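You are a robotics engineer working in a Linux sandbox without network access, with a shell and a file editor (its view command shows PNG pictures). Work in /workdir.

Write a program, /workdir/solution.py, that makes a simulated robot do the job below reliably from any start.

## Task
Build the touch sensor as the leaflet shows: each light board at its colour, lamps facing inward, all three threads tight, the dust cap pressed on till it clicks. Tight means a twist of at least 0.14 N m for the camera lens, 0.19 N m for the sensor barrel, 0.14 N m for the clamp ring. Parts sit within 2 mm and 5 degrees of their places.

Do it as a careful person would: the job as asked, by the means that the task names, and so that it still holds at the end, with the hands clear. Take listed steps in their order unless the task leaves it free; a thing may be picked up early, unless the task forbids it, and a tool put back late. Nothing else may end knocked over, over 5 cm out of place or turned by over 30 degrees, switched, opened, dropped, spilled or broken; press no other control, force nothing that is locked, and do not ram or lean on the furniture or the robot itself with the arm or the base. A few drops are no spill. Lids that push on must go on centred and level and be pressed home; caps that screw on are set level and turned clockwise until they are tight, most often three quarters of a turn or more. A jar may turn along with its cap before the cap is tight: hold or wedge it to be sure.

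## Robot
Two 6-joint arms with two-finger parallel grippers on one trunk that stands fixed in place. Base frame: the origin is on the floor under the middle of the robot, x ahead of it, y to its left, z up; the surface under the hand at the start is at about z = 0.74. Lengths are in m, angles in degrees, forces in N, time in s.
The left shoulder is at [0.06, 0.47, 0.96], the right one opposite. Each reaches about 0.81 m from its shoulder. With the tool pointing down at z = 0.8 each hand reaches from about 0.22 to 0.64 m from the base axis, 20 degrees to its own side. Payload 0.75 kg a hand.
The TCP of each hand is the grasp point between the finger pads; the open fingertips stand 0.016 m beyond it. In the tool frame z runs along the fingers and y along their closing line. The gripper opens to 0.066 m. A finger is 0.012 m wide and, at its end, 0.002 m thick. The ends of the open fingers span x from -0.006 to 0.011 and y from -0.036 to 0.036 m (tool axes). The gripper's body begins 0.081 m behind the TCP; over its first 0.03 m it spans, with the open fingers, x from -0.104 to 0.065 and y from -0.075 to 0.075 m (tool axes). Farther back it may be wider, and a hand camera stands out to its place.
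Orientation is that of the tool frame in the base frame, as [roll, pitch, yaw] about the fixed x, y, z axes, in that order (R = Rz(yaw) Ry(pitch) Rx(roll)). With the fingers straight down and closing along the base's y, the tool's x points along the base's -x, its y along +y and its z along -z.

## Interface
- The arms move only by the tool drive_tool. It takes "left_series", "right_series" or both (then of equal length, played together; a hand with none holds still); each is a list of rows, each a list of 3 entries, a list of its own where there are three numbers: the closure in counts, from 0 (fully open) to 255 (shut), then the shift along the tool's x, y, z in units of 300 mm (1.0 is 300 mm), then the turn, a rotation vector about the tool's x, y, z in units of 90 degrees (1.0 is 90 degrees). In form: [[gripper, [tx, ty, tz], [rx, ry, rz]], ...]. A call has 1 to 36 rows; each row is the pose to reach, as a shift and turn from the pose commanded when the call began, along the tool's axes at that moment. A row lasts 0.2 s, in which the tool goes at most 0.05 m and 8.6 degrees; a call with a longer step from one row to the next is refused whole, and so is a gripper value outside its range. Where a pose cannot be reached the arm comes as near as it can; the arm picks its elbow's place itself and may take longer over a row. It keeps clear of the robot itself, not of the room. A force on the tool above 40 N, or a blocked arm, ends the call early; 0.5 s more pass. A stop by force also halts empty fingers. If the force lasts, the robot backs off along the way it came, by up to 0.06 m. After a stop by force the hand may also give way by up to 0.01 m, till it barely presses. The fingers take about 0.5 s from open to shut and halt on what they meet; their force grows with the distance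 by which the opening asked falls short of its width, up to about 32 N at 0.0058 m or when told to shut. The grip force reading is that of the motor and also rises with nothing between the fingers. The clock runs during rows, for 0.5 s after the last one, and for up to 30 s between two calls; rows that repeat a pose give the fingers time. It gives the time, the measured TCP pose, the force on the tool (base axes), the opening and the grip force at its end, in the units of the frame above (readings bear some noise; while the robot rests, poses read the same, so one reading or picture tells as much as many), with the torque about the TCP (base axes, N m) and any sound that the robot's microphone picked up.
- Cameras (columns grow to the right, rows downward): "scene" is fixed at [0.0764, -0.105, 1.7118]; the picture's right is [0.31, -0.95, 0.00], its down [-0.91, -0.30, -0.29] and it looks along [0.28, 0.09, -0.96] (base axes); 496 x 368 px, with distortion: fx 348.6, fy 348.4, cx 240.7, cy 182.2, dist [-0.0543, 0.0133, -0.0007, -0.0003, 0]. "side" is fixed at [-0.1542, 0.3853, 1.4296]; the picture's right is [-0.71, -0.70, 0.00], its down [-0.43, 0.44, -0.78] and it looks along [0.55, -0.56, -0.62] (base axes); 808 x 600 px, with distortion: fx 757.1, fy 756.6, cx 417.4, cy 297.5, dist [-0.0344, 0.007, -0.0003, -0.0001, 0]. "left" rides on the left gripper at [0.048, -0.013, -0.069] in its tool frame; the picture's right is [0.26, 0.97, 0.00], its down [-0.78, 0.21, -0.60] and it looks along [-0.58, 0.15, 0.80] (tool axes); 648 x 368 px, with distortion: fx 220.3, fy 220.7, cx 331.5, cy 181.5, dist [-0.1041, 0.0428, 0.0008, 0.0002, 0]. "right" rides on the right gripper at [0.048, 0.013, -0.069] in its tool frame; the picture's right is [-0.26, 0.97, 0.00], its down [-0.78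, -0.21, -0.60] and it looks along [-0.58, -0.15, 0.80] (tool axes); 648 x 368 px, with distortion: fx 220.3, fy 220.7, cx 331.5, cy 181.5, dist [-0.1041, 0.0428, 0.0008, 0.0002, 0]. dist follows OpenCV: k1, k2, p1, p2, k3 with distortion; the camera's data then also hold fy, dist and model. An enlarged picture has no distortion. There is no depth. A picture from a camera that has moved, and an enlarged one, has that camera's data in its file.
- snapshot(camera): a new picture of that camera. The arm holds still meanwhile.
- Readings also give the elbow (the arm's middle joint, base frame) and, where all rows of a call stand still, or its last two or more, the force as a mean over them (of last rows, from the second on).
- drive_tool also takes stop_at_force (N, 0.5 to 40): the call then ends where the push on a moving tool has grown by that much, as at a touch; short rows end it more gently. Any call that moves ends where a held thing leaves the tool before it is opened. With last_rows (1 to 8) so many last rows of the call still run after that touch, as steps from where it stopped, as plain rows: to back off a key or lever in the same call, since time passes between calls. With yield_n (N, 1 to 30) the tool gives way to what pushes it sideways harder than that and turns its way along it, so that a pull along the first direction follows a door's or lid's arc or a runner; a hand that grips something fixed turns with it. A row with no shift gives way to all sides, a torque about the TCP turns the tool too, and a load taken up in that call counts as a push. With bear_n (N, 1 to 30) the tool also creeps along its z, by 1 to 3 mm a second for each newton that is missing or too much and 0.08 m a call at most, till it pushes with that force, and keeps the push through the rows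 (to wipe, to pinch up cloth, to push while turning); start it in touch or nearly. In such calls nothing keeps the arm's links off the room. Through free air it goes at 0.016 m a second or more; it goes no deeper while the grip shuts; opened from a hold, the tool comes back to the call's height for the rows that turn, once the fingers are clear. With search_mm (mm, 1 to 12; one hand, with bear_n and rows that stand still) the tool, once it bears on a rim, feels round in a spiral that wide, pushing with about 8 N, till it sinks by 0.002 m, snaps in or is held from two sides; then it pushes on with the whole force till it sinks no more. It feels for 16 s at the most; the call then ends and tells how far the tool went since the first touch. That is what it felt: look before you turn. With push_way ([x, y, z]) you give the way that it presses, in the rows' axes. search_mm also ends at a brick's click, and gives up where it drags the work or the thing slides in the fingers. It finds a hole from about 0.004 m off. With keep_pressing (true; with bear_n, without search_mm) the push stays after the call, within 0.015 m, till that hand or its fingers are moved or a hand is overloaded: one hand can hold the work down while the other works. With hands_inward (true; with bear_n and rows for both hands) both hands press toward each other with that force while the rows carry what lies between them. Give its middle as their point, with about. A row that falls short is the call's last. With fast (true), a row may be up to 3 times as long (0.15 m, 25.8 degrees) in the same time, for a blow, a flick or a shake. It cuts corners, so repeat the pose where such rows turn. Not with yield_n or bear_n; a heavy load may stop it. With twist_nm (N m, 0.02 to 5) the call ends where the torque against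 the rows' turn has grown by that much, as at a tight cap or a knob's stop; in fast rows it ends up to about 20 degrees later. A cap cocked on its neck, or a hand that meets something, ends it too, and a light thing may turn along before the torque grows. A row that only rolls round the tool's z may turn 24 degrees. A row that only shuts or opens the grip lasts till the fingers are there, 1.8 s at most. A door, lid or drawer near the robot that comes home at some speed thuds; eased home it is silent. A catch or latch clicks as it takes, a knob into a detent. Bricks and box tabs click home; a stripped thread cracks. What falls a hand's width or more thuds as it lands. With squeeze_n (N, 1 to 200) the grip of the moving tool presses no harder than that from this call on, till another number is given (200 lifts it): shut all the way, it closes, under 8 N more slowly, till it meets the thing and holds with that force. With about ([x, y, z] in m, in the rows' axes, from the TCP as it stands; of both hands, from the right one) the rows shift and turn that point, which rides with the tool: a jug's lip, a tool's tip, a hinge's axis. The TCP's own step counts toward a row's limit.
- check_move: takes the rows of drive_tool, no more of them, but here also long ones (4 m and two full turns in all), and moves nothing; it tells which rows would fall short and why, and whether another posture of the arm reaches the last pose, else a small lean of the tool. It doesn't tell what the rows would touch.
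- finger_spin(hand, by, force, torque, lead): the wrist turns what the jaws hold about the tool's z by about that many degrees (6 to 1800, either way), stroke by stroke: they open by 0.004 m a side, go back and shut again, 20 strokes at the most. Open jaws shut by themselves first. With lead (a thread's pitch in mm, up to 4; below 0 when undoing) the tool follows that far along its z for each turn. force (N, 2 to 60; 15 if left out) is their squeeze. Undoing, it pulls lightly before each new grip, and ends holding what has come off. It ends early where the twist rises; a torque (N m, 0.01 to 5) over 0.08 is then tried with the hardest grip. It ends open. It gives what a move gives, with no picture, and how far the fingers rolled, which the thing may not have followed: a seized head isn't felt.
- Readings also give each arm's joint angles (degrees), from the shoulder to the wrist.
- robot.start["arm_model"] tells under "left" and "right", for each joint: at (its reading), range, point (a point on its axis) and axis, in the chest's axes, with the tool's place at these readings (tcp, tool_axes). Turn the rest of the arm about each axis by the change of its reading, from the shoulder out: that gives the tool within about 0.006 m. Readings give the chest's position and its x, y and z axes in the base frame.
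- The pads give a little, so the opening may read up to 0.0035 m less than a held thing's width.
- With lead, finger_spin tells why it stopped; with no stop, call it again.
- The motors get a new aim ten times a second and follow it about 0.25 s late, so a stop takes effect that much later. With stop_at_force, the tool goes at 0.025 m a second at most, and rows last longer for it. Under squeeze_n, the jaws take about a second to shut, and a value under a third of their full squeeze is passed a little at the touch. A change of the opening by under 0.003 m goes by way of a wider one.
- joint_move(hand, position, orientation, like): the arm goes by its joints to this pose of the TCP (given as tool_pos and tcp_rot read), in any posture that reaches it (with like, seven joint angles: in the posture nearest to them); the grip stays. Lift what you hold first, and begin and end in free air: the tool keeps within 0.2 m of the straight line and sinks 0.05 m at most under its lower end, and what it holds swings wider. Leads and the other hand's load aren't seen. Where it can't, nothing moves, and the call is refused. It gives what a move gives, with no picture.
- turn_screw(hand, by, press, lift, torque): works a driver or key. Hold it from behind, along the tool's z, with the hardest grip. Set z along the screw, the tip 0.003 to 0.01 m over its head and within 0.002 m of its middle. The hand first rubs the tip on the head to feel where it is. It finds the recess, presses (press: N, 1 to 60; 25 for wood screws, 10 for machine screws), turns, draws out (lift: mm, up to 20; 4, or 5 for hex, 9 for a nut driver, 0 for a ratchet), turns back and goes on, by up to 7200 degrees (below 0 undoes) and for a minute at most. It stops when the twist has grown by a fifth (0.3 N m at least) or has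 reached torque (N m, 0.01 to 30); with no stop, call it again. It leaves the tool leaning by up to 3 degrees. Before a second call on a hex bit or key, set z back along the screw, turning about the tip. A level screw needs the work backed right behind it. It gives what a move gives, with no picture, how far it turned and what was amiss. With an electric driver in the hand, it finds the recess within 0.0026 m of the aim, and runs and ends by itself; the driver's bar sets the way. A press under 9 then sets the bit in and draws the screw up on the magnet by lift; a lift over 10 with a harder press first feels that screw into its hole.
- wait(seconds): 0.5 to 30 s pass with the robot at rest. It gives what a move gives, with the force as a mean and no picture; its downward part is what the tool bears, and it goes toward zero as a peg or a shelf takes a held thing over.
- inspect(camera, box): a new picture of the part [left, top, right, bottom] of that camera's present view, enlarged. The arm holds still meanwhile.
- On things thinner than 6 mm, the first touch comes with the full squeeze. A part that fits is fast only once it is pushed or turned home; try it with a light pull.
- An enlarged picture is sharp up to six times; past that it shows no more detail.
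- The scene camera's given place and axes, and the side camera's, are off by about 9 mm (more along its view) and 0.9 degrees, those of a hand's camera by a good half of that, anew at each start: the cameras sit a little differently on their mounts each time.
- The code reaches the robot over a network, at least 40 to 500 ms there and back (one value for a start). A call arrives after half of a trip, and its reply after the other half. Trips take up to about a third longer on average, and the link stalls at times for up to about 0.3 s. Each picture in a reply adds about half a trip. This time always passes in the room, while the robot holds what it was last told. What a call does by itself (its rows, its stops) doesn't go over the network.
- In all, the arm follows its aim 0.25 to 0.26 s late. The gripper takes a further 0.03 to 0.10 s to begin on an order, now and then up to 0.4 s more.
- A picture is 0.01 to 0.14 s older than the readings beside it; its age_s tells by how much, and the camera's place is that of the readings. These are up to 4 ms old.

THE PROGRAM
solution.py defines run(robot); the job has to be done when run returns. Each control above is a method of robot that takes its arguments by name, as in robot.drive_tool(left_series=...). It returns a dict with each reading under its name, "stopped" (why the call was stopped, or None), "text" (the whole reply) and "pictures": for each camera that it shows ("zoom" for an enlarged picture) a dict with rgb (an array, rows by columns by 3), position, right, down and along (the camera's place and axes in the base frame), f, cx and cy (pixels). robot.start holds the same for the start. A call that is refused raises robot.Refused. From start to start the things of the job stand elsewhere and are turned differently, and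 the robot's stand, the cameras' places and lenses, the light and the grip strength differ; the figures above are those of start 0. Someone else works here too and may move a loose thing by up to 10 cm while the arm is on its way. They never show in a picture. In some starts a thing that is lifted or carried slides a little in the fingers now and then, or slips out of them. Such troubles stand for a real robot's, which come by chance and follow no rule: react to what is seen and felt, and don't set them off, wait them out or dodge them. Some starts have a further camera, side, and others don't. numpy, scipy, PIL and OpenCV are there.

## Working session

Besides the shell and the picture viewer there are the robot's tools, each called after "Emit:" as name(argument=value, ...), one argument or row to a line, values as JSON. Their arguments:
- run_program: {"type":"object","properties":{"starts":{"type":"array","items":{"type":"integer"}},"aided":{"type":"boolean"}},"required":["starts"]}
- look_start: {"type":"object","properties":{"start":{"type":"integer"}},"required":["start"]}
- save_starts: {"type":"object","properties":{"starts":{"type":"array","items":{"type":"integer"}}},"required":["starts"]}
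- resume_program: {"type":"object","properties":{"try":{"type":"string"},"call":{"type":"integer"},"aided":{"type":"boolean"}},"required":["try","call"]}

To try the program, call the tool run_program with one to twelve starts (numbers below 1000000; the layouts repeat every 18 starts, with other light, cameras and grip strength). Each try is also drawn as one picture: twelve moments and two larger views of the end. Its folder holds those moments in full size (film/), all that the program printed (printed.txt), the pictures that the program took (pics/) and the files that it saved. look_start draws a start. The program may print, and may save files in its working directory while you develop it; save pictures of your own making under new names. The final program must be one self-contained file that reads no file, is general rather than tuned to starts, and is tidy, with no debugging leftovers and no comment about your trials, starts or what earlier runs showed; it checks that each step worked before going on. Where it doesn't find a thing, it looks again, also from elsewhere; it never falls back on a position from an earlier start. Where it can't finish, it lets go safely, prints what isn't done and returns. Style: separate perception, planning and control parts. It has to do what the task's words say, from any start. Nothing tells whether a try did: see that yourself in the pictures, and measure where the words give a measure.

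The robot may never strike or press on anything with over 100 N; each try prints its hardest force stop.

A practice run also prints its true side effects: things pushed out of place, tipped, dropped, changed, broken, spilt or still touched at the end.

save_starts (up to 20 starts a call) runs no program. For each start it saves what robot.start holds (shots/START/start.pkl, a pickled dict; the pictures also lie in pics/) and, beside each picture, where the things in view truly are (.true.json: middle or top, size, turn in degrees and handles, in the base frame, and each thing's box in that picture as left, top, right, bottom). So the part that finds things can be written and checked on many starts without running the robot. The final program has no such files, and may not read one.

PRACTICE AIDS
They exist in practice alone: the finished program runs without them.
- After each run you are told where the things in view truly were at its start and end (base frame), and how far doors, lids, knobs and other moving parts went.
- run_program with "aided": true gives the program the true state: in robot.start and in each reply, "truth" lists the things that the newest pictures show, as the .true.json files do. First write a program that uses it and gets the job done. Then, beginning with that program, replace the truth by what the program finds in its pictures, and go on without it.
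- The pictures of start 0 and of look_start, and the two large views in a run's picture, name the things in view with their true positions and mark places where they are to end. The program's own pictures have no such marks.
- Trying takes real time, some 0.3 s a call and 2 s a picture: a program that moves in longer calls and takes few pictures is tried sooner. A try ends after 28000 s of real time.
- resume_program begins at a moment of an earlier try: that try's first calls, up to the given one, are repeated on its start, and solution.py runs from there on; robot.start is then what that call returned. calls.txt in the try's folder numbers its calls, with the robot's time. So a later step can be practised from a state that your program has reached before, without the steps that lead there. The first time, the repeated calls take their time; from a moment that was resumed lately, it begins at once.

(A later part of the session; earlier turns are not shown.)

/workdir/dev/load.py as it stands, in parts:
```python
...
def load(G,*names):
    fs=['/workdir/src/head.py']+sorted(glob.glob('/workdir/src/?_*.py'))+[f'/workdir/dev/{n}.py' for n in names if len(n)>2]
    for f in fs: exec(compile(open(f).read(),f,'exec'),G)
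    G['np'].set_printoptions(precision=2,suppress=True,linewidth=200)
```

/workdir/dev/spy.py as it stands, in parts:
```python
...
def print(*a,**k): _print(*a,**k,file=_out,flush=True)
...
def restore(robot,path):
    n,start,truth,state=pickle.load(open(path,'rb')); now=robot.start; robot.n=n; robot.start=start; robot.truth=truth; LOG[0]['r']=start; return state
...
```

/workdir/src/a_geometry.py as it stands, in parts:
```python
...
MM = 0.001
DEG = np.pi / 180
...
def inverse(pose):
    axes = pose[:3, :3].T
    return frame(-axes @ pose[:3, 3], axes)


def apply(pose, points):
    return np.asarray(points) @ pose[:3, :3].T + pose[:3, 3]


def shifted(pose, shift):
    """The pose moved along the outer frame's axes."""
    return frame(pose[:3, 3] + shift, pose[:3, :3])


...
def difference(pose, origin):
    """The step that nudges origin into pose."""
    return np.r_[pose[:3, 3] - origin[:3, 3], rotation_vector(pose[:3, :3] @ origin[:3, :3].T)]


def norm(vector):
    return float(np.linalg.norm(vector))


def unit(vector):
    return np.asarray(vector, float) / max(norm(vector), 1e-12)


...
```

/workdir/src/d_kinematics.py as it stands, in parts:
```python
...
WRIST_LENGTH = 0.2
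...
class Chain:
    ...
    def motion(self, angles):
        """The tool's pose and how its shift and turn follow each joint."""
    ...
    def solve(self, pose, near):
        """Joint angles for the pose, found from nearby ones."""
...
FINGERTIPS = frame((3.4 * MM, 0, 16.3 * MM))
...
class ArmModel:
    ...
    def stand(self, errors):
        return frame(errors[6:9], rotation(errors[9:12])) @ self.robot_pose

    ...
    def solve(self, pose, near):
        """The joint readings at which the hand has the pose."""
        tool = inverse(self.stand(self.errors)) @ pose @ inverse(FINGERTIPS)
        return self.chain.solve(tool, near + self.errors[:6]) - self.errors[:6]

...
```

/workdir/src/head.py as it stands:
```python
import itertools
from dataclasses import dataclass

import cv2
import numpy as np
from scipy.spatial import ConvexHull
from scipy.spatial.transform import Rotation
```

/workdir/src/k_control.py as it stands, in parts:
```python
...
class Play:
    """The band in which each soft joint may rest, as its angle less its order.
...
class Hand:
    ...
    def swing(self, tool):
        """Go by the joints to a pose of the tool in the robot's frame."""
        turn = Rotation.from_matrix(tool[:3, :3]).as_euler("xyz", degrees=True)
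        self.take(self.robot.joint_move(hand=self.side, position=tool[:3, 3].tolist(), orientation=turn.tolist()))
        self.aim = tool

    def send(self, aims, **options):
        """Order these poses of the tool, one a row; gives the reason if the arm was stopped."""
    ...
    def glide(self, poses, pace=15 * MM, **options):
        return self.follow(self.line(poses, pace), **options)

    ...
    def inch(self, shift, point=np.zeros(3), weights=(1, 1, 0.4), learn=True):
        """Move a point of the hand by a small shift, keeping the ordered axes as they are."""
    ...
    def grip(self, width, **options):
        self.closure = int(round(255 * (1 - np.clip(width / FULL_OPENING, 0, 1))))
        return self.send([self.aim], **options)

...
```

```bash
cd /workdir; cat src/d_kinematics.py src/e_parts.py
```

```text
# ======================================================================
# Kinematics
# ======================================================================
JOINTS = [0, 1, 3, 4, 5, 6]
WRIST_LENGTH = 0.2


def read_pose(reading, side):
    axes = Rotation.from_euler("xyz", reading[side + "_tcp_rot"], degrees=True).as_matrix()
    return frame(reading[side + "_tool_pos"], axes)


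class Chain:
    """One arm as its motors know it, in the robot's base frame."""

    def __init__(self, start, side):
        model, chest = start["arm_model"][side], np.array(start["chest position"])
        self.side = side
        self.rest = np.array(model["at"])[JOINTS] * DEG
        self.limits = np.array(model["range"])[JOINTS] * DEG
        self.axes = np.array([unit(axis) for axis in np.array(model["axis"])[JOINTS]])
        self.points = np.array(model["point"])[JOINTS] + chest
        self.tool = frame(model["tcp"] + chest, Rotation.from_matrix(np.transpose(model["tool_axes"])).as_matrix())
        self.shoulder = self.points[1]
        self.links = [norm(self.points[2] - self.points[1]), norm(self.points[4] - self.points[2])]
        probes = self.bends(np.array([self.pose(self.rest + step) for step in np.r_[np.zeros((1, 6)), np.eye(6) * DEG]]))
        self.rest_bends, self.senses = probes[0], np.sign(wrapped(np.diag(probes[1:] - probes[0])))

    def motion(self, angles):
        """The tool's pose and how its shift and turn follow each joint."""
        turn, shift = np.eye(3), np.zeros(3)
        axes, points = np.empty((6, 3)), np.empty((6, 3))
        for i, change in enumerate(angles - self.rest):
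            axes[i], points[i] = turn @ self.axes[i], turn @ self.points[i] + shift
            turn = turn @ rotation(self.axes[i] * change)
            shift = points[i] - turn @ self.points[i]
        pose = frame(shift, turn) @ self.tool
        return pose, np.r_[np.cross(axes, pose[:3, 3] - points).T, axes.T]

    def pose(self, angles):
        return self.motion(angles)[0]

    def bends(self, tools):
        """Waist, shoulder, elbow and wrist angles for many poses, from the arm's triangle."""
        wrist = tools[:, :3, 3] - WRIST_LENGTH * tools[:, :3, 2] - self.shoulder
        upper, fore = self.links
        reach = np.linalg.norm(wrist, axis=1)
        waist = np.arctan2(wrist[:, 1], wrist[:, 0])
        raised = np.arccos(np.clip((upper ** 2 + reach ** 2 - fore ** 2) / (2 * upper * reach), -1, 1))
        dip = -np.arcsin(wrist[:, 2] / reach) - raised
        elbow = np.arccos(np.clip((reach ** 2 - upper ** 2 - fore ** 2) / (2 * upper * fore), -1, 1))
        forearm = Rotation.from_euler("ZY", np.c_[waist, dip + elbow]).as_matrix()
        local = forearm.transpose(0, 2, 1) @ tools[:, :3, :3]
        return np.c_[waist, dip, elbow, np.arctan2(local[:, 1, 2], -local[:, 2, 2]),
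                     np.arccos(np.clip(local[:, 0, 2], -1, 1)), np.arctan2(local[:, 0, 1], -local[:, 0, 0])]

    def postures(self, tools):
        """Joint angles for many poses; the elbow is straight for those out of reach."""
        return wrapped(self.rest + self.senses * (self.bends(tools) - self.rest_bends))

    def solve(self, pose, near):
        """Joint angles for the pose, found from nearby ones."""
        angles = np.array(near, float)
        for _ in range(30):
            here, jacobian = self.motion(angles)
            miss = difference(pose, here)
            if np.abs(miss).max() < 1e-6:
                break
            step = np.linalg.solve(jacobian.T @ jacobian + 1e-7 * np.eye(6), jacobian.T @ miss)
            angles += step * min(1.0, 0.4 / np.abs(step).max())
        return angles

    def measured(self, reading):
        """Joint angles from the rounded joint readings and the rounded pose together."""
        angles = np.array(reading[self.side + "_joint angles"])[JOINTS] * DEG
        here, jacobian = self.motion(angles)
        weight = 1 / np.r_[[0.06 * MM] * 3, [0.035 * DEG] * 3]
        system = np.r_[jacobian * weight[:, None], np.eye(6) / (0.035 * DEG)]
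        miss = np.r_[difference(read_pose(reading, self.side), here) * weight, np.zeros(6)]
        return angles + np.linalg.lstsq(system, miss, rcond=None)[0]


FINGERTIPS = frame((3.4 * MM, 0, 16.3 * MM))
ERROR_SIZES = np.r_[np.array([0.7, 0.7, 0.7, 2, 2, 2]) * DEG,
                    np.array([20, 20, 8]) * MM, np.array([0.6, 0.6, 1.5]) * DEG,
                    np.array([5, 5, 5]) * MM, np.array([0.6, 0.6, 0.6]) * DEG]


class ArmModel:
    """Where an arm's hand and camera truly are, in the frame of the sensor's base.

    The hand's frame has the tool's axes and its origin between the fingertips. The errors are the
    joints' zero points, the arm's stand and the camera's mount; they are learnt from pictures.
    """

    def __init__(self, chain, start, robot_pose):
        self.chain = chain
        self.robot_pose = robot_pose
        self.given_mount = inverse(chain.pose(chain.measured(start))) @ camera_pose(start["pictures"][chain.side])
        self.errors = np.zeros(18)
        self.covariance = np.diag(ERROR_SIZES ** 2)
        self.sightings = []

    def stand(self, errors):
        return frame(errors[6:9], rotation(errors[9:12])) @ self.robot_pose

    def hand(self, angles, errors=None):
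        errors = self.errors if errors is None else errors
        return self.stand(errors) @ self.chain.pose(angles + errors[:6]) @ FINGERTIPS

    def mount(self, errors=None):
        """The camera's pose in the hand's frame."""
        errors = self.errors if errors is None else errors
        return nudged(inverse(FINGERTIPS) @ self.given_mount, errors[12:])

    def camera(self, angles, errors=None):
        return self.hand(angles, errors) @ self.mount(errors)

    @property
    def shoulder(self):
        return apply(self.stand(self.errors), self.chain.shoulder)

    def solve(self, pose, near):
        """The joint readings at which the hand has the pose."""
        tool = inverse(self.stand(self.errors)) @ pose @ inverse(FINGERTIPS)
        return self.chain.solve(tool, near + self.errors[:6]) - self.errors[:6]

    def postures(self, poses):
        tools = inverse(self.stand(self.errors)) @ poses @ inverse(FINGERTIPS)
        return self.chain.postures(tools) - self.errors[:6]

    def angles_at(self, view, near):
        return self.chain.solve(view.pose @ inverse(self.given_mount), near)

    def in_camera(self, angles, errors):
        """The base's frame as the camera has it at these angles; without angles, the hand's frame."""
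        return inverse(self.mount(errors) if angles is None else self.camera(angles, errors))

    def linearised(self, angles, pose):
        here = self.in_camera(angles, self.errors) @ pose
        columns = [difference(self.in_camera(angles, self.errors + step) @ pose, here) / 1e-5
                   for step in 1e-5 * np.eye(18)]
        return here, np.transpose(columns)

    def expected(self, angles, estimate):
        """An estimate as the camera would have it, with the model's own doubt added."""
        _, jacobian = self.linearised(angles, estimate.pose)
        seen = estimate.within(self.in_camera(angles, self.errors))
        return Estimate(seen.pose, seen.covariance + jacobian @ self.covariance @ jacobian.T)

    def learn(self, angles, fit):
        """Take in a fit of the base at these angles or, without angles, one of the fingers."""
        weight = np.linalg.inv(2 * fit.covariance + spread(0.12 * MM, 0.04 * DEG))
        self.sightings.append((angles, fit.pose, weight))
        for _ in range(3 if len(self.sightings) < 8 else 1):
            information = np.diag(ERROR_SIZES ** -2)
            pull = -information @ self.errors
            for at, seen, weight in self.sightings:
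                here, jacobian = self.linearised(at, np.eye(4))
                miss = difference(seen, here)
                trust = 1.0 if len(self.sightings) < 8 else 1 / (1 + miss @ weight @ miss / 40)
                information += trust * jacobian.T @ weight @ jacobian
                pull += trust * jacobian.T @ weight @ miss
            self.covariance = np.linalg.inv(information)
            self.errors = self.errors + self.covariance @ pull
# ======================================================================
# The parts and their places
# ======================================================================
@dataclass
class Block:
    """An upright box with rounded corners that reaches from the table to its top."""
    pose: np.ndarray
    half: tuple
    radius: float
    top: float

    def distance(self, points):
        flat = np.abs((points[..., :2] - self.pose[:2, 3]) @ self.pose[:2, :2]) - self.half
        beside = np.linalg.norm(np.maximum(flat, 0), axis=-1) + np.minimum(flat.max(axis=-1), 0) - self.radius
        above = points[..., 2] - self.pose[2, 3] - self.top
        return np.hypot(np.maximum(beside, 0), np.maximum(above, 0)) + np.minimum(np.maximum(beside, above), 0)


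@dataclass
class Hold:
    """A way to hold a part: the fingers' azimuth, their opening and the height of their lowest corner."""
    azimuth: float
    width: float
    low: float

    def grip(self, lean):
        """The hand's pose in the part's frame."""
        return frame(UP * (self.low + 5 * MM * abs(np.sin(lean))), leaning(self.azimuth, lean))


@dataclass(eq=False)
class Part:
    """A part: how it looks, the room it takes (mm), how it is held and where it belongs."""
    name: str
    shape: Shape
    bulk: list
    holds: list
    seat: np.ndarray
    mouth: float
    sides: int = 0
    torque: float = 0.0

    def blocks(self, pose):
        return [Block(pose, np.array(half) * MM, radius * MM, top * MM) for *half, radius, top in self.bulk]

    @property
    def height(self):
        return max(top for *_, top in self.bulk) * MM

    @property
    def radius(self):
        return max(np.hypot(x, y) + radius for x, y, radius, _ in self.bulk) * MM

    def turns(self, pose):
        """The poses in which the part looks the same as in this one."""
        count = self.sides or 36
        return np.array([pose @ yawed(2 * np.pi * i / count) for i in range(count)])


def round_part(name, shape, bulk, width, low, seat, mouth, torque=0.0):
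    return Part(name, shape, [(0, 0, *step) for step in bulk], [Hold(0, width * MM, low * MM)],
                frame(UP * seat * MM), mouth * MM, torque=torque)


def board_part(colour):
    holds = [Hold(a * DEG, width * MM, low * MM) for a, width, low in
             ((0, 16, 18), (180, 16, 18), (90, 3, 21), (-90, 3, 21))]
    seat = yawed(SLOT_YAWS[colour]) @ frame(np.array([SLOT_RADIUS, 0, 14]) * MM)
    return Part(colour + " light board", BOARD, [(1.6, 8, 0, 28.8)], holds, seat, BOSS_TOP * MM, sides=1)


PARTS = [
    Part("camera module", MODULE, [(8.9, 8.9, 0, 17.7), (0, 0, 4.7, 22.1)], [Hold(0, 17.8 * MM, 11 * MM)],
         frame(UP * 15 * MM), BOSS_TOP * MM, sides=4),
    round_part("camera lens", LENS, [(8.2, 12)], 16.2, 4, 32.7, 37.1, 0.14),
    round_part("diffuser ring", DIFFUSER, [(13, 11.7)], 26, 3, 32.7, 44.7),
    *(board_part(colour) for colour in SLOT_YAWS),
    round_part("sensor barrel", BARREL, [(28.5, 35.7), (26, 41.6)], 57, 18, 15.1, 44.7, 0.19),
    round_part("clear window", WINDOW, [(23, 11.5)], 46, 5, 50.3, 56.7),
    round_part("gel dome", DOME, [(22.4, 3.1), (17.9, 14), (13, 18.6)], 35.8, 4, 61.8, 61.8),
    round_part("clamp ring", CLAMP, [(29.6, 17.3)], 59, 5, 51, 80, 0.14),
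    round_part("dust cap", CAP, [(22, 17.6)], 44, 6, 68, 80),
]
BASE_BLOCKS = [Block(np.eye(4), np.array([48, 51.5]) * MM, 0, 10.1 * MM), Block(np.eye(4), (0, 0), 28.1 * MM, 15.1 * MM),
               Block(np.eye(4), (0, 0), 25 * MM, BOSS_TOP * MM)]
```

```bash
cd /workdir; cat src/h_planning.py src/k_control.py
```

```text
# ======================================================================
# Planning
# ======================================================================
LEANS = np.arange(-45, 51, 5) * DEG
FINGER_GAP = 5 * MM
TRAVEL_HEIGHT = 0.11
NO_WAY = 1e3


def hand_balls(width, camera_side):
    """Rows (centre, radius, wanted clearance) of balls that cover the hand."""
    balls = []
    for side, back in itertools.product((1, -1), (0, 4, 9, 16, 26, 40, 58)):
        corners = np.array(finger_corners(width, side, back))
        points = [*corners, corners[:2].mean(axis=0), corners[2:].mean(axis=0)]
        balls += [(*point, 0, 2.5 + back / 10) for point in points]
    balls += [(x, y, -112, 16, 12) for x in (-12, 5) for y in (-60, -30, 0, 30, 60)]
    balls += [(x, side * (width / MM / 2 + 14), -82, 16, 10) for x in (-16, 10) for side in (1, -1)]
    balls += [(52, 13 * camera_side, -99, 14, 12), (-88, -14, -128, 24, 12), (-88, 14, -128, 24, 12),
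              (-50, 0, -135, 22, 12), (0, 0, -145, 42, 15), (0, 0, -200, 42, 15)]
    return np.array(balls) * MM


def opening_for(width):
    return min(width + 2 * FINGER_GAP, FULL_OPENING)


def shortfall(value, least, enough):
    """A cost that is nil where the value is enough, 1 at the least allowed and prohibitive below."""
    return np.maximum((enough - value) / (enough - least), 0) ** 2 + NO_WAY * (value < least)


class Reach:
    """Judges poses of one hand among obstacles."""

    def __init__(self, model, obstacles):
        self.model = model
        self.obstacles = obstacles

    def strain(self, angles):
        """The cost of coming near a joint's end, a straight elbow or a straight wrist."""
        chain = self.model.chain
        room = np.minimum(angles - chain.limits[:, 0], chain.limits[:, 1] - angles) / DEG
        elbow = (angles[:, 2] - chain.rest[2] + chain.rest_bends[2]) / DEG
        return (shortfall(room, np.array([3, 1, 3, 25, 3, 5]), np.array([10, 5, 10, 90, 15, 15])).sum(axis=1)
                + 2 * shortfall(elbow, 15, 38) + 2 * shortfall(angles[:, 4] / DEG, 14, 40))

    def clearance(self, points):
        near = np.reshape(points, (-1, 3))
        low, high = near.min(axis=0), near.max(axis=0)
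        clear = points[..., 2]
        for obstacle in self.obstacles:
            if obstacle.distance((low + high) / 2) < norm(high - low) / 2 + 0.06:
                clear = np.minimum(clear, obstacle.distance(points))
        return clear

    def crowding(self, poses, width):
        balls = hand_balls(width, np.sign(self.model.mount()[1, 3]))
        points = np.einsum("nij,mj->nmi", poses[:, :3, :3], balls[:, :3]) + poses[:, None, :3, 3]
        return 3 * shortfall((self.clearance(points) - balls[:, 3]) / balls[:, 4], 0.15, 1).max(axis=1)

    def cost(self, poses, width):
        poses = np.reshape(poses, (-1, 4, 4))
        cost = self.strain(self.model.postures(poses))
        possible = cost < NO_WAY
        if possible.any():
            cost[possible] += self.crowding(poses[possible], width)
        return cost

    def raised(self, pose, height):
        """The pose at that height, drawn in toward the shoulder till the elbow is well bent."""
        pose = shifted(pose, UP * max(height - pose[2, 3], 0))
        wrist = apply(pose @ inverse(FINGERTIPS), -UP * WRIST_LENGTH) - self.model.shoulder
        spare = norm(wrist[:2]) - np.sqrt(max((0.97 * sum(self.model.chain.links)) ** 2 - wrist[2] ** 2, 0.01))
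        return shifted(pose, -max(spare, 0) * level(heading(wrist)))

    def route(self, start, goal, width, hanging):
        """Joint angles that lead up from a pose, across and down to the goal."""
        for height in TRAVEL_HEIGHT + hanging + np.arange(8) * 0.025:
            ends = self.model.postures(np.array([start, self.raised(start, height), self.raised(goal, height), goal]))
            path = np.linspace(ends[1], ends[2], 12)
            poses = np.array([shifted(self.model.hand(angles), -UP * (hanging + 0.012)) for angles in path])
            if self.crowding(poses, width).max() == 0:
                break
        return ends


@dataclass
class Transfer:
    """How one hand is to take a part and put it down."""
    side: str
    hold: Hold
    grip: np.ndarray
    pick: np.ndarray
    place: np.ndarray
    cost: float


def stroke_costs(costs, span):
    """For each turn of a round part, the worst cost over a clockwise stroke of that many steps."""
    return np.max([np.roll(costs, step) for step in range(span + 1)], axis=0)


def best_transfer(reaches, part, start, goal):
    """The cheapest way to take the part from one pose to another with one hand."""
    best = None
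    for (side, reach), hold, lean in itertools.product(reaches.items(), part.holds, LEANS):
        grip, width = hold.grip(lean), opening_for(hold.width)
        picks, places = part.turns(start) @ grip, part.turns(goal) @ grip
        at_pick, at_place = reach.cost(picks, width), reach.cost(places, width)
        if part.torque:
            at_place = stroke_costs(at_place, 7)
        if not part.sides:
            at_place = at_place + 0.1 * np.abs(reach.model.postures(places)[:, 3])
            at_pick = at_pick + 0.1 * np.abs(reach.model.postures(picks)[:, 3])
        cost = at_pick.min() + at_place.min() + (lean / (45 * DEG)) ** 2 + 0.5 * (lean < 0)
        if best is None or cost < best.cost:
            best = Transfer(side, hold, grip, picks[at_pick.argmin()], places[at_place.argmin()], cost)
    return best
# ======================================================================
# Control
# ======================================================================
FULL_OPENING = 0.066
ROW_SHIFT, ROW_TURN, MOST_ROWS = 0.048, 8.3 * DEG, 36
JOINT_PACE = np.array([4, 4, 7, 8, 7, 9]) * DEG


def eased(count):
    """Shares of a way that begin and end slowly."""
    share = np.arange(1, count + 1) / count
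    return share ** 2 * (3 - 2 * share)


class Play:
    """The band in which each soft joint may rest, as its angle less its order.

    A joint that moves forward sits at the low edge and one that moves back at the high edge.
    """

    def __init__(self, chain):
        self.chain = chain
        self.learnt = np.zeros((2, 6))

    def edges(self, angles):
        tool = self.chain.pose(angles)
        reach = norm((tool[:3, 3] - WRIST_LENGTH * tool[:3, 2] - self.chain.shoulder)[:2])
        usual = np.array([[-0.18, -0.38 + 1.2 * reach, -0.15, -0.12, -0.1, -0.2],
                          [0.2, 0.28 + 5.1 * reach, 0.8, 0.12, 0.3, 0.2]]) * DEG
        return usual + self.learnt

    def learn(self, angles, lag, moved, rate):
        """Shift the edges toward what the joints showed after they had moved by so much."""
        low, high = self.edges(angles)
        width = high - low
        clear = np.abs(moved) > 0.08 * DEG + 0.04 * width
        to_low = np.where((clear & (moved > 0)) | (lag < low), lag - low, 0)
        to_high = np.where((clear & (moved < 0)) | (lag > high), lag - high, 0)
        self.learnt += rate * np.array([to_low + 0.7 * to_high, to_high + 0.7 * to_low])
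        narrowing = self.learnt[0] - self.learnt[1]
        usual = width + narrowing
        excess = narrowing - np.clip(narrowing, -0.3 * usual, 0.3 * usual)
        self.learnt += np.array([-excess, excess]) / 2

    def response(self, angles, lag, changes):
        """How far the joints would move for each row of changes of their orders."""
        low, high = self.edges(angles)
        forward, back = np.maximum(lag - low, 0), np.maximum(high - lag, 0)
        beyond = np.maximum(changes - forward, 0) + np.minimum(changes + back, 0)
        return beyond + 0.06 * (changes - beyond + (low + high) / 2 - lag)


class Hand:
    """Moves one arm's hand to poses in the frame of the sensor's base."""

    def __init__(self, robot, side):
        self.robot = robot
        self.side = side
        self.chain = Chain(robot.start, side)
        self.play = Play(self.chain)
        self.model = None
        self.closure = 0
        self.aim = read_pose(robot.start, side)
        self.take(robot.start)

    def take(self, reading):
        self.reading = reading
        self.angles = self.chain.measured(reading)
        self.width = reading[self.side + "_grip_width"]

    @property
    def pose(self):
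        return self.model.hand(self.angles)

    @property
    def orders(self):
        return self.chain.solve(self.aim, self.angles)

    @property
    def lag(self):
        return self.angles - self.orders

    @property
    def press(self):
        """How far the orders lie beyond what the joints' play explains, as a shift of the hand."""
        lag = self.lag
        excess = np.clip(lag, *self.play.edges(self.angles)) - lag
        return self.model.robot_pose[:3, :3] @ self.chain.motion(self.angles)[1][:3] @ excess

    def swing(self, tool):
        """Go by the joints to a pose of the tool in the robot's frame."""
        turn = Rotation.from_matrix(tool[:3, :3]).as_euler("xyz", degrees=True)
        self.take(self.robot.joint_move(hand=self.side, position=tool[:3, 3].tolist(), orientation=turn.tolist()))
        self.aim = tool

    def send(self, aims, **options):
        """Order these poses of the tool, one a row; gives the reason if the arm was stopped."""
        rows = []
        for a, b in zip([self.aim] + aims, aims):
            step = difference(b, a)
            count = int(max(norm(step[:3]) / ROW_SHIFT, norm(step[3:]) / ROW_TURN)) + 1
            rows += [nudged(a, step * (i + 1) / count) for i in range(count)]
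        for first in range(0, len(rows), MOST_ROWS):
            steps = [inverse(self.aim) @ aim for aim in rows[first:first + MOST_ROWS]]
            series = [[self.closure, (step[:3, 3] / 0.3).tolist(), (rotation_vector(step[:3, :3]) / (90 * DEG)).tolist()]
                      for step in steps]
            reading = self.robot.drive_tool(**{self.side + "_series": series}, **options)
            self.take(reading)
            self.aim = rows[first:first + MOST_ROWS][-1]
            if reading["stopped"]:
                self.aim = read_pose(reading, self.side)
                return reading["stopped"]
        return None

    def follow(self, path, **options):
        """Go through these joint angles, ordering each joint ahead by its play."""
        before, lag, aims = self.angles, self.lag, []
        for angles in path:
            low, high = self.play.edges(angles)
            step = angles - before
            wanted = lag + (np.where(step > 0, low, high) - lag) * np.minimum(np.abs(step) / (0.06 * DEG), 1)
            if not aims:
                aims.append(self.chain.pose(before - wanted))
            aims.append(self.chain.pose(angles - wanted))
            before, lag = angles, wanted
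        moved = path[-1] - (path[-3] if len(path) > 2 else self.angles)
        stopped = self.send(aims, **options)
        if not stopped and np.abs(self.angles - path[-1]).max() < 1.2 * DEG:
            self.play.learn(self.angles, self.lag, moved, 0.3)
        return stopped

    def line(self, poses, pace):
        """Joint angles along straight lines through the poses, at most the pace a row, easing in and out."""
        corners = [self.pose] + list(poses)
        steps = [difference(b, a) for a, b in zip(corners, poses)]
        ends = np.cumsum([0] + [max(norm(step[:3]), norm(step[3:]) * WRIST_LENGTH, 1e-6) for step in steps])
        path, angles = [], self.angles
        for way in ends[-1] * eased(int(1.5 * ends[-1] / pace) + 2):
            i = min(np.searchsorted(ends, way) - 1, len(steps) - 1)
            angles = self.model.solve(nudged(corners[i], steps[i] * (way - ends[i]) / (ends[i + 1] - ends[i])), angles)
            path.append(angles)
        return path

    def glide(self, poses, pace=15 * MM, **options):
        return self.follow(self.line(poses, pace), **options)

    def sweep(self, postures):
        """Go by the joints through these postures."""
        corners = np.array([self.angles, *postures])
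        ends = np.cumsum([0, *(np.abs(np.diff(corners, axis=0)) / JOINT_PACE).max(axis=1) + 1e-6])
        ways = ends[-1] * eased(int(1.5 * ends[-1]) + 2)
        return self.follow(list(np.transpose([np.interp(ways, ends, joint) for joint in corners.T])))

    def inch(self, shift, point=np.zeros(3), weights=(1, 1, 0.4), learn=True):
        """Move a point of the hand by a small shift, keeping the ordered axes as they are."""
        before, lag = self.angles, self.lag
        tool, jacobian = self.chain.motion(before)
        arm = tool[:3, :3] @ apply(FINGERTIPS, point)
        effect = self.model.robot_pose[:3, :3] @ (jacobian[:3] + np.cross(jacobian[3:].T, arm).T)
        to_orders = np.linalg.inv(self.chain.motion(before - lag)[1])[:, :3]
        best, grid = np.zeros(3), np.array(list(itertools.product(np.linspace(-1, 1, 11), repeat=3)))
        for size in (20 * MM + norm(shift), 8 * MM, 3 * MM, 1 * MM, 0.3 * MM):
            tries = best + size * grid
            miss = (self.play.response(before, lag, tries @ to_orders.T) @ effect.T - shift) * weights
            best = tries[((miss ** 2).sum(axis=1) + 0.0015 * (tries ** 2).sum(axis=1)).argmin()]
        rows = 1 + int(norm(best) / (4 * MM))
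        stopped = self.send([shifted(self.aim, best * (i + 1) / rows) for i in range(rows)])
        if learn and not stopped:
            self.play.learn(self.angles, self.lag, self.angles - before, 0.6)
        return stopped

    def grip(self, width, **options):
        self.closure = int(round(255 * (1 - np.clip(width / FULL_OPENING, 0, 1))))
        return self.send([self.aim], **options)

    def look(self, centre=None, radius=None):
        """An enlarged picture of a ball, given in the camera's frame; gives it and the joint angles."""
        view = enlarged(self.robot, self.side, centre, radius)
        self.angles = self.model.angles_at(view, self.angles)
        return view, self.angles
```

```bash
cd /workdir; for f in build load spy x_cal x_phys x_1 x_2 replay jplot mont plot; do echo "#### $f"; cat dev/$f.py; done
```

```text
#### build
import sys,glob
src=[open('/workdir/src/head.py').read()]+[open(f).read() for f in sorted(glob.glob('/workdir/src/?_*.py'))]
out=''
for s in src: out+=('\n\n' if s.startswith('# ==') else '')+s
for n in sys.argv[1:]: out+='\n\n'+open(f'/workdir/dev/{n}.py').read()
open('/workdir/solution.py','w').write(out); compile(out,'s','exec'); print(len(out.splitlines()),'lines')
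#### load
import glob,pickle,sys,time
from mont import mont
def load(G,*names):
    fs=['/workdir/src/head.py']+sorted(glob.glob('/workdir/src/?_*.py'))+[f'/workdir/dev/{n}.py' for n in names if len(n)>2]
    for f in fs: exec(compile(open(f).read(),f,'exec'),G)
    G['np'].set_printoptions(precision=2,suppress=True,linewidth=200)
#### spy
import pickle,time,traceback
np.set_printoptions(precision=2,suppress=True,linewidth=200)
LOG=[]
_out=open('out.txt','w'); _print=print
def print(*a,**k): _print(*a,**k,file=_out,flush=True)
def note(tag,**k): LOG.append(dict(tag=tag,**k))
def keep(robot,name,state):
    pickle.dump((robot.n,robot.start,robot.truth,state),open('keep_%s.pkl'%name.replace(' ','_'),'wb')); print('KEEP',name,'call',robot.n)
SPY=[]
def _spy(): return SPY[0]
def restore(robot,path):
    n,start,truth,state=pickle.load(open(path,'rb')); now=robot.start; robot.n=n; robot.start=start; robot.truth=truth; LOG[0]['r']=start; return state
import copyreg,sys,types
class Spy:
    def __reduce__(s): return (_spy,())
    def __init__(s,robot): s.robot=robot; s.start=robot.start; s.Refused=robot.Refused; s.n=0; s.truth={t['name']:t for t in robot.start.get('truth',[])}
    def __getattr__(s,name):
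        f=getattr(s.robot,name)
        def call(**k):
            r=f(**k); s.n+=1
            for t in r.get('truth',[]): s.truth[t['name']]=t
            note('call',name=name,args=k,n=s.n,r={a:b for a,b in r.items() if a not in('pictures',)},pics=r.get('pictures',{}))
            return r
        return call
def spied(robot,go):
    s=Spy(robot); SPY.append(s); _m=sys.modules[__name__]=types.ModuleType(__name__); _m.__dict__.update(globals()); note('start',r=robot.start); t=time.time()
    try: go(s)
    except Exception: print(traceback.format_exc()); _print(traceback.format_exc()[-600:])
    finally: pickle.dump(LOG,open('log.pkl','wb')); _print('real %.0f s, cpu %.0f s'%(time.time()-t,time.process_time()))
#### x_cal
def run(robot): spied(robot,go)
def setup(robot,sides=('left','right')):
    B=np.array(robot.truth['blue light board']['centre'])+[.107,-.15,0]; B[2]=.74
    H={}
    for side,s in(('left',1),('right',-1)):
        h=H[side]=Hand(robot,side); h.model=ArmModel(h.chain,robot.start,inverse(frame(B))); h.swing(frame((.30,.60*s,1.02),leaning(20*DEG*s,0)))
    return B,H
def fit_base(h):
    e=h.model.expected(h.angles,Estimate(np.eye(4),np.zeros((6,6))))
    v,q=h.look(e.position,.06+2*e.doubt); e=h.model.expected(q,Estimate(np.eye(4),spread(.4*MM,.2*DEG)))
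    bl=placed(finger_shape(h.width).solids,inverse(h.model.mount()))
    f=search(v,BASE,e.pose,e.covariance,bl)[0]; f=refine(v,BASE,f.pose,spread(.01,3*DEG),bl,(3,2))
    d=difference(f.pose,e.pose); print(h.side,'base %.2f'%f.support,d[:3]/MM,d[3:]/DEG)
    if f.support>.6: h.model.learn(q,f)
def fit_fingers(h):
    e=h.model.expected(None,Estimate(np.eye(4),spread(.5*MM,.3*DEG))); v,q=h.look(e.position,.05)
    sh=finger_shape(h.width); f=search(v,sh,e.pose,e.covariance)[0]; f=refine(v,sh,f.pose,spread(.003,1*DEG),(),(3,2))
    d=difference(f.pose,e.pose); print(h.side,'fingers %.2f'%f.support,d[:3]/MM,d[3:]/DEG,np.sqrt(np.diag(f.covariance))/([MM]*3+[DEG]*3))
    if f.support>.5: h.model.learn(None,f)
def viewpose(h,target,da,lean,height,off=0):
    az=heading(target-h.model.shoulder)+da*DEG; R=leaning(az,lean*DEG)
    C=frame(axes=R)@h.model.mount(); el=np.arctan2(-C[2,2],norm(C[:2,2]))+off*DEG
    P=target-level(az)*(height+C[2,3]-target[2])/np.tan(el)-C[:3,3]; P[2]=height
    for i in range(50):
        w=P-.216*R[:,2]-h.model.shoulder
        if norm(w)<.585: break
        P-=.003*level(heading(w))
    return frame(P,R)
def calibrate(h):
    s=1 if h.side=='left' else -1; T=np.array([0,0,.015])
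    M=viewpose(h,T,0,10,.14); h.swing(inverse(h.model.robot_pose)@M@inverse(FINGERTIPS))
    for da,lean,z,off in((0,10,.12,0),(-55,8,.08,10),(-45,30,.07,15),(0,35,.07,20),(50,28,.07,15),(60,5,.08,0),(0,-10,.09,-5),(10,18,.06,20)):
        h.glide([viewpose(h,T,da,lean,z,off)]); fit_base(h)
    for w in(.04,.02): h.grip(w); fit_fingers(h)
    h.grip(.066)
    print(h.side,h.model.errors/np.r_[[DEG]*6,[MM]*3,[DEG]*3,[MM]*3,[DEG]*3])
def park(h):
    s=1 if h.side=='left' else -1
    h.glide([shifted(h.pose,[0,0,max(0,.15-h.pose[2,3])])]); h.swing(frame((.30,.60*s,1.02),leaning(20*DEG*s,0)))
#### x_phys
BY={p.name.split()[-1] if 'board' not in p.name and 'ring' not in p.name else p.name.split()[0]:p for p in PARTS}
def f1(a): return np.array2string(np.asarray(a),precision=1,separator=' ')
def dm(d): return f1(np.asarray(d)[:3]/MM)+f1(np.asarray(d)[3:]/DEG)
class Job:
    def __init__(s,robot):
        s.robot=robot; s.B,s.H=setup(robot); s.at={}; s.cal=set(); s.active=None
        for k,p in BY.items():
            t=robot.truth.get(p.name)
            if t is None: print('no truth',k); continue
            s.at[k]=yawed(t['yaw']*DEG if p.sides==4 else 0,np.r_[(np.array(t['centre'])-s.B)[:2]+[.001,0],t['foot_top_z'][0]-.74])
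    def obstacles(s,but=None):
        return BASE_BLOCKS+[Block(frame((-.107,.15,0)),(.02,.068),0,.017),Block(frame((.074,.255,0)),(0,0),.04,.072),Block(frame((.25,0,0)),(.09,.3),0,.08),Block(frame((.28,0,0)),(.08,.3),0,.26)]+[b for k,v in s.at.items() if k!=but for b in BY[k].blocks(v)]
    def use(s,side):
        if s.active not in(None,side): s.park(s.H[s.active])
        s.active=side
        if side not in s.cal: s.cal.add(side); calibrate(s.H[side])
        return s.H[side]
    def park(s,h):
        sg=1 if h.side=='left' else -1
        s.travel(h,h.model.robot_pose@frame((.30,.60*sg,1.02),leaning(20*DEG*sg,0))@FINGERTIPS); s.active=None
    def travel(s,h,goal,hanging=0):
        ends=Reach(h.model,s.obstacles()).route(h.pose,goal,h.width,hanging)
        st=h.sweep([ends[1],ends[2],h.model.solve(goal,ends[3])]); print(' travel',st,dm(difference(h.pose,goal)),f1(h.angles/DEG))
    def blockers(s,h,q,but=None):
        C=inverse(h.model.camera(q)); bl=placed(finger_shape(h.width).solids,inverse(h.model.mount()))
        bl+=placed(BASE.solids,C)+placed(RACK.solids,C@frame((-.106,.15,0)))
        for k,v in s.at.items():
            if k!=but and norm(v[:3,3]-h.pose[:3,3])<.12: bl+=placed(BY[k].shape.solids,C@v)
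        return bl
    def locate(s,h,k,sig=2.5):
        p=BY[k]; est=Estimate(s.at[k],spread(np.array([sig,sig,.8])*MM,np.array([.4,.4,3])*DEG*(1 if p.sides!=1 else np.array([4,8,1]))))
        c=apply(inverse(h.model.camera(h.angles))@est.pose,UP*p.height/2); v,q=h.look(c,np.hypot(p.radius,p.height/2)+3*sig*MM)
        e=h.model.expected(q,est); bl=s.blockers(h,q,k); f=search(v,p.shape,e.pose,e.covariance,bl)[0]; W=h.model.camera(q)@f.pose
        note('fit',k=k,pose=f.pose,bl=bl,n=s.robot.n,kind='world')
        print(' locate',k,'%.2f'%f.support,f.count,dm(difference(W,s.at[k])),'at',dm(difference(W,np.eye(4))))
        if f.support>.45: s.at[k]=W
        return f.support
    def inhand(s,h,k,held,sig=1):
        p=BY[k]; est=Estimate(held,spread(np.array([1.2,.4,1.2])*MM*sig,np.array([1.5,3,1.5])*DEG*sig))
        c=apply(inverse(h.model.mount())@held,UP*p.height/2); v,q=h.look(c,np.hypot(p.radius,p.height/2)+4*MM)
        e=h.model.expected(None,est); bl=s.blockers(h,q,k); f=search(v,p.shape,e.pose,e.covariance,bl)[0]; W=h.model.mount()@f.pose
        note('fit',k=k,pose=f.pose,bl=bl,n=s.robot.n,kind='held')
        print(' inhand',k,'%.2f'%f.support,f.count,dm(difference(W,held)),'sd',dm(np.sqrt(np.diag(f.within(h.model.mount()).covariance))*10),'w %.1f'%(h.width/MM))
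        return W if f.support>.4 else held
    def settle(s,h,goal,tol=.8,n=5):
        for i in range(n):
            d=difference(goal,h.pose)
            if norm(d[:2])<tol*MM and abs(d[2])<1.5*tol*MM: break
            h.inch(d[:3])
        print(' settle',i,dm(difference(h.pose,goal)))
    def pick(s,k,lift=0,sides=('left','right')):
        p=BY[k]; T=best_transfer({a:Reach(s.H[a].model,s.obstacles(k)) for a in sides},p,s.at[k],shifted(p.seat,UP*lift*MM))
        print('PICK',k,T.side,'lean %.0f cost %.1f'%(np.arcsin(-T.grip[2,0])/DEG,T.cost),T.hold)
        h=s.use(T.side); up=UP*(p.height-T.hold.low+.018); h.closure=0
        s.travel(h,shifted(T.pick,up)); rel=inverse(s.at[k])@T.pick; s.locate(h,k,3.5); s.locate(h,k,1)
        P=s.at[k]; P=yawed(heading(P[:3,0]),P[:3,3]) if p.sides!=1 else P; goal=P@rel
        h.grip(opening_for(T.hold.width)); h.glide([shifted(goal,up*.7),shifted(goal,UP*.003)],pace=.008); s.settle(h,goal)
        held=inverse(h.pose)@P; h.grip(0); r=h.reading; print(' grip %.1f %.1f'%(h.width/MM,r[h.side+'_gripper_force']),dm(difference(inverse(h.pose)@P,held)))
        held=inverse(h.pose)@P; held[1,3]-=apply(held,UP*T.hold.low)[1]
        h.glide([shifted(h.pose,UP*.035)],pace=.008); del s.at[k]
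        held=s.inhand(h,k,held); s.T,s.held,s.k,s.rel=T,held,k,rel
        return h
    def aim(s,h,z):
        """hand pose that has the held part upright on its seat's axis with its foot at z"""
        p=BY[s.k]; want=s.T.place@s.held
        if p.sides: P=min(p.turns(p.seat),key=lambda t:norm(difference(t,want)[3:]))
        else: P=yawed(heading(want[:3,0]),p.seat[:3,3])
        P=P.copy(); P[2,3]=z; return P@inverse(s.held),P
    def hover(s,h,above=10):
        p=BY[s.k]; s.travel(h,s.aim(h,p.mouth+(above+12)*MM)[0],p.height); h.glide([s.aim(h,p.mouth+above*MM)[0]],pace=.006)
        s.held=s.inhand(h,s.k,s.held,.6)
    def lower(s,h,floor,limit=9,step=1.2,n=40,tol=.4):
        p=BY[s.k]; G,P=s.aim(h,p.mouth+4*MM); h.glide([G],pace=.004)
        for i in range(n):
            d=difference(h.pose@s.held,P); z=(h.pose@s.held)[2,3]; pr=h.press/MM
            print('  z %.1f'%(z/MM),dm(d*[1,1,0,1,1,1]),'press',f1(pr),'F',f1(h.reading[h.side+'_wrist_force']))
            if z<floor*MM or pr[2]<-limit: break
            dz=-step*MM if norm(d[:2])<tol*MM or z>p.mouth+2*MM or z<p.mouth+.3*MM else 0
            h.inch(np.r_[-d[:2],dz if pr[2]>-2 else -2.5*MM],s.held[:3,3],learn=z>p.mouth+.5*MM)
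    def release(s,h):
        p=BY[s.k]; s.at[s.k]=h.pose@s.held; print(' release at',dm(difference(s.at[s.k],p.seat)))
        h.grip(opening_for(s.T.hold.width)); print(' opened',dm(difference(h.pose@s.held,p.seat)))
        h.glide([shifted(h.pose,UP*(p.height-s.T.hold.low+.015))],pace=.008); h.grip(.066)
    def truth(s,h,k):
        h.look(); t=s.robot.truth[BY[k].name]; print(' truth',k,f1((np.array(t['centre'])-s.B)/MM),f1((np.array(t['foot_top_z'])-.74)/MM),t['yaw'],t.get('tilt'))
    def show(s,h,tag=''):
        p=BY[s.k]; P=s.aim(h,0)[1]; d=difference(h.pose@s.held,P); r=h.reading
        print('  %s t %.0f'%(tag,r['t']),dm(d),'press',f1(h.press/MM),'F',f1(r[h.side+'_wrist_force']),'w %.1f'%(h.width/MM))
    def said(s,h):
        print('   TEXT',[l for l in h.reading['text'].split('\n') if not l.startswith(('left','right','t:','chest','truth'))])
    def down(s,h): return (h.pose[:3,:3].T@-UP).tolist()
#### x_1
def go(robot):
    J=restore(robot,'/workdir/runs/014_start8/keep_mod.pkl'); h=J.H[J.active]; p=BY[J.k]
    for off in ([1.5,1],[-1,1.5],[0,0],[-2,-2]):
        h.swing(inverse(h.model.robot_pose)@J.aim(h,p.mouth+20*MM)[0]@inverse(FINGERTIPS))
        G=shifted(J.aim(h,p.mouth+2*MM)[0],np.r_[off,0]*MM); h.glide([G],pace=.004); J.show(h,'above')
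        h.send([h.aim]*3,bear_n=6,search_mm=3,push_way=J.down(h)); J.show(h,'searched'); J.said(h)
        J.held=J.inhand(h,J.k,J.held); J.show(h,'seen')
        h.send([shifted(h.aim,UP*.01*i) for i in range(1,7)]); J.show(h,'up')
#### x_2
def run(robot): spied(robot,go)
def go(robot):
    H=[Hand(robot,s) for s in('left','right')]
    for sg,lean,r in((1,22,.56),(-1,22,.56),(1,10,.585),(-1,10,.585)):
        for h,s in zip(H,(1,-1)):
            K=h.chain; R=leaning(-10*DEG*s,lean*DEG); M=frame(K.shoulder+r*level(-20*DEG*s)+[0,0,.10]+.2*R[:,2],R); O=K.solve(M,K.postures(M[None])[0])
            d=sg*np.array([1,2.5,1.5,1,1,1])*DEG; h.swing(K.pose(O-2*d)); h.O=O; h.d=d
        for h in H:
            h.send([h.chain.pose(h.O-h.d*k) for k in(1.6,1.2,.8,.5,.3,.15,0)]); 
            for w in(0,.5,.5,.5,1,1,2,3,5,8):
                if w: h.take(robot.wait(seconds=w))
                note('w',side=h.side,sg=sg,lean=lean,lag=h.angles-h.O,r=h.reading,t=h.reading['t'])
#### replay
def replay(path):
    """yield (entry, {side: aim rows}) tracking commanded poses"""
    L=pickle.load(open(path,'rb')); s0=L[0]['r']; aim={h:read_pose(s0,h) for h in('left','right')}; out=[]
    for e in L[1:]:
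        if e['tag']=='call':
            a=e['args']; e['rows']={}
            if e['name']=='joint_move': aim[a['hand']]=frame(a['position'],Rotation.from_euler('xyz',a['orientation'],degrees=True).as_matrix())
            if e['name']=='drive_tool':
                for h in aim:
                    if h+'_series' in a:
                        e['rows'][h]=[aim[h]@frame(np.array(r[1])*.3,rotation(np.array(r[2])*90*DEG)) for r in a[h+'_series']]; aim[h]=e['rows'][h][-1]
                        if e['r']['stopped']: aim[h]=read_pose(e['r'],h)
            e['aim']=dict(aim)
        out.append(e)
    return s0,out
def torques(K,r):
    h=K.side; T,J=K.motion(K.measured(r)); w=np.r_[r.get(h+'_mean force',r[h+'_wrist_force']),r[h+'_ft_torque']]
    return J.T@np.r_[w[:3],w[3:]+np.cross(-.2*T[:3,2],w[:3])]
#### jplot
import sys; sys.path.insert(0,'/workdir/dev')
from load import *; load(globals(),'replay'); from plot import *
L=pickle.load(open(sys.argv[1]+'/log.pkl','rb')); K=Chain(L[0]['r'],'left'); ps=[]
for name in dict.fromkeys(e['tag'] for e in L if 'aim' in e):
    E=[e for e in L if e['tag']==name]; q=np.array([e['q'] for e in E]); o=np.array([K.solve(e['aim'],e['q']) for e in E]); n=np.arange(len(E))
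    for j in range(6):
        b=o[0,j]; ps.append(panel([np.c_[n,(o[:,j]-b)/DEG],np.c_[n,(q[:,j]-b)/DEG]],f'{name} j{j}',h=150,line=True))
grid(ps,6)
#### mont
import sys,cv2,numpy as np
def mont(ims,cols,w=None,out='/workdir/v/a.png',labels=None):
    ims=[cv2.imread(i) if isinstance(i,str) else i for i in ims]
    w=w or ims[0].shape[1]; h=int(ims[0].shape[0]*w/ims[0].shape[1])
    ims=[cv2.resize(i,(w,h),interpolation=cv2.INTER_AREA if i.shape[1]>w else cv2.INTER_CUBIC) for i in ims]
    if labels:
        for i,l in zip(ims,labels): cv2.putText(i,str(l),(4,16),0,.5,(0,255,255),1)
    while len(ims)%cols: ims.append(np.zeros_like(ims[0]))
    cv2.imwrite(out,np.vstack([np.hstack(ims[i:i+cols]) for i in range(0,len(ims),cols)]))
if __name__=='__main__':
    mont(sys.argv[3:],int(sys.argv[1]),int(sys.argv[2]),labels=[f.split('/')[-1][:-4] for f in sys.argv[3:]])
#### plot
import numpy as np,cv2
COL=[(0,0,220),(220,0,0),(0,150,0),(0,140,255),(180,0,180),(120,120,0),(0,0,0),(128,128,128)]
def panel(series,title='',w=210,h=200,line=False):
    im=np.full((h,w,3),255,np.uint8); S=[np.array(s,float).reshape(-1,2) for s in series]; A=np.vstack(S)
    if len(A)==0: return im
    lo,hi=A.min(0),A.max(0); hi=np.maximum(hi,lo+1e-9)
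    f=lambda p:np.c_[34+(p[:,0]-lo[0])/(hi[0]-lo[0])*(w-40),h-16-(p[:,1]-lo[1])/(hi[1]-lo[1])*(h-32)].astype(int)
    for t in np.linspace(0,1,5):
        y=int(h-16-t*(h-32)); cv2.line(im,(34,y),(w-6,y),(225,)*3); cv2.putText(im,'%.3g'%round(lo[1]+t*(hi[1]-lo[1]),2),(0,y+3),0,.3,(0,0,0))
    for t in (0,.5,1): cv2.putText(im,'%.3g'%(lo[0]+t*(hi[0]-lo[0])),(int(24+t*(w-52)),h-3),0,.3,(0,0,0))
    cv2.putText(im,title,(36,10),0,.35,(0,0,0))
    for s,c in zip(S,COL):
        P=f(s)
        for p in P: cv2.circle(im,tuple(int(x) for x in p),1 if line else 2,c,-1)
        if line and len(P)>1: cv2.polylines(im,[P.astype(np.int32)],False,c)
    return im
def grid(ps,cols,out='/workdir/v/a.png'):
    while len(ps)%cols: ps.append(np.full_like(ps[0],255))
    cv2.imwrite(out,np.vstack([np.hstack(ps[i:i+cols]) for i in range(0,len(ps),cols)]))
```

View /workdir/start0/pics/000_side.png

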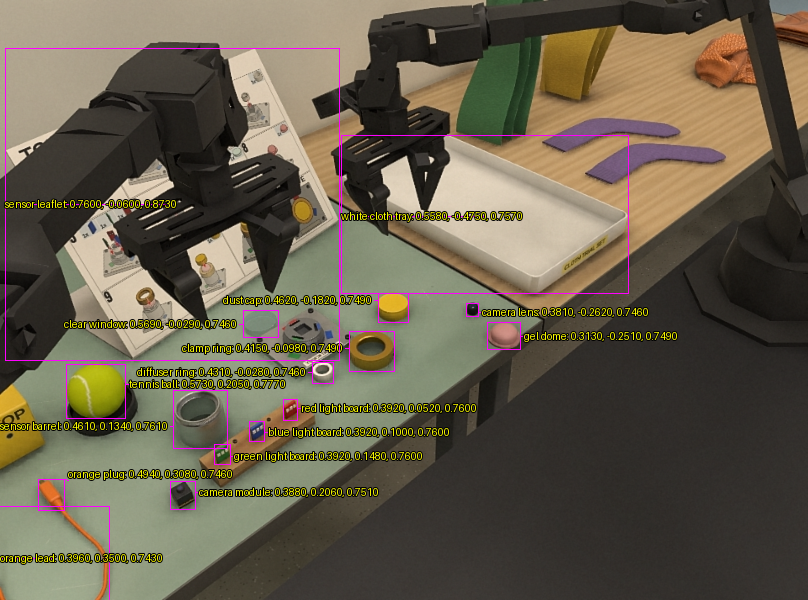

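```bash
cd /workdir; python3 - <<'E'
import re
p='src/k_control.py'; s=open(p).read()
a=s.index('    def inch('); b=s.index('    def grip(')
s=s[:a]+'''    def slide(self, shifts, pace, **options):
        """Shift the orders through these points, keeping the ordered axes as they are."""
        corners = np.vstack([np.zeros(3), shifts]) @ self.model.stand(self.model.errors)[:3, :3]
        ends = np.cumsum([0, *np.linalg.norm(np.diff(corners, axis=0), axis=1) + 1e-9])
        ways = np.linspace(0, ends[-1], int(ends[-1] / pace) + 2)[1:]
        points = np.transpose([np.interp(ways, ends, axis) for axis in corners.T])
        return self.send([shifted(self.aim, point) for point in points], **options)

    def slant(self, goal, sideways):
        """A way down, per unit of height, on which waist, shoulder, elbow and wrist all keep turning."""
        tool, jacobian = self.chain.motion(self.model.solve(goal, self.angles))
        wrist = jacobian[:3, :3] + np.cross(jacobian[3:, :3].T, -WRIST_LENGTH * tool[:3, 2]).T
        way = wrist[:, 1:] @ (np.array([1, 2]) / np.sign(wrist[2, 1:]))
        return -way / way[2] + sideways * unit(wrist[:, 0])

    def funnel(self, goal, point, sideways=0.15, heights=(24, 17, 8, 3)):
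        """Bring a point of the hand exactly onto a slanted line that ends where the goal has it."""
        way, target = self.slant(goal, sideways), apply(goal, point)
        self.glide([shifted(goal, -way * (heights[0] + 8) * MM), shifted(goal, -way * heights[0] * MM)], pace=8 * MM)
        for i, height in enumerate(heights[1:]):
            step = target - way * height * MM - apply(self.pose, point)
            self.slide([way * (heights[0] - height) * MM if i == 0 else step], 2.5 * MM)
            miss = apply(self.pose, point) - target
            print('   funnel', f1(miss[2]/MM), np.round((miss + way * miss[2])[:2] / MM, 2), f1(difference(self.pose, goal)[3:] / DEG))
        return way

'''+s[b:]
open(p,'w').write(s)
E
cat > dev/x_1.py <<'E'
def go(robot):
    c={'8':('014_start8',),'2':('014_start2',)}
    z=robot.start['left_tool_pos']; 
    for n in('014_start8','014_start2'):
        t=pickle.load(open(f'/workdir/runs/{n}/keep_mod.pkl','rb')) if False else None
    J=restore(robot,f'/workdir/runs/{WHICH}/keep_mod.pkl'); h=J.H[J.active]; p=BY[J.k]
    h.play=Play(h.chain)
    h.swing(inverse(h.model.robot_pose)@J.aim(h,p.mouth+30*MM)[0]@inverse(FINGERTIPS))
    for i in range(8):
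        G=J.aim(h,p.mouth+8*MM)[0]; pt=J.held[:3,3]
        way=h.funnel(G,pt,.15*(1 if i<4 else -1)); T=apply(G,pt)
        h.slide([T-apply(h.pose,pt)],1*MM); m=apply(h.pose,pt)-T; print('END',f1(m[2]/MM),np.round((m+way*m[2])[:2]/MM,2),way,f1(h.angles/DEG) if i==0 else '')
E
sed -i '2,5d' dev/x_1.py; sed -i '1i WHICH="014_start8"' dev/x_1.py; cat dev/x_1.py | head -4; python3 dev/build.py spy x_cal x_phys x_1
```

```text
WHICH="014_start8"
def go(robot):
    J=restore(robot,f'/workdir/runs/{WHICH}/keep_mod.pkl'); h=J.H[J.active]; p=BY[J.k]
    h.play=Play(h.chain)
1239 lines
```

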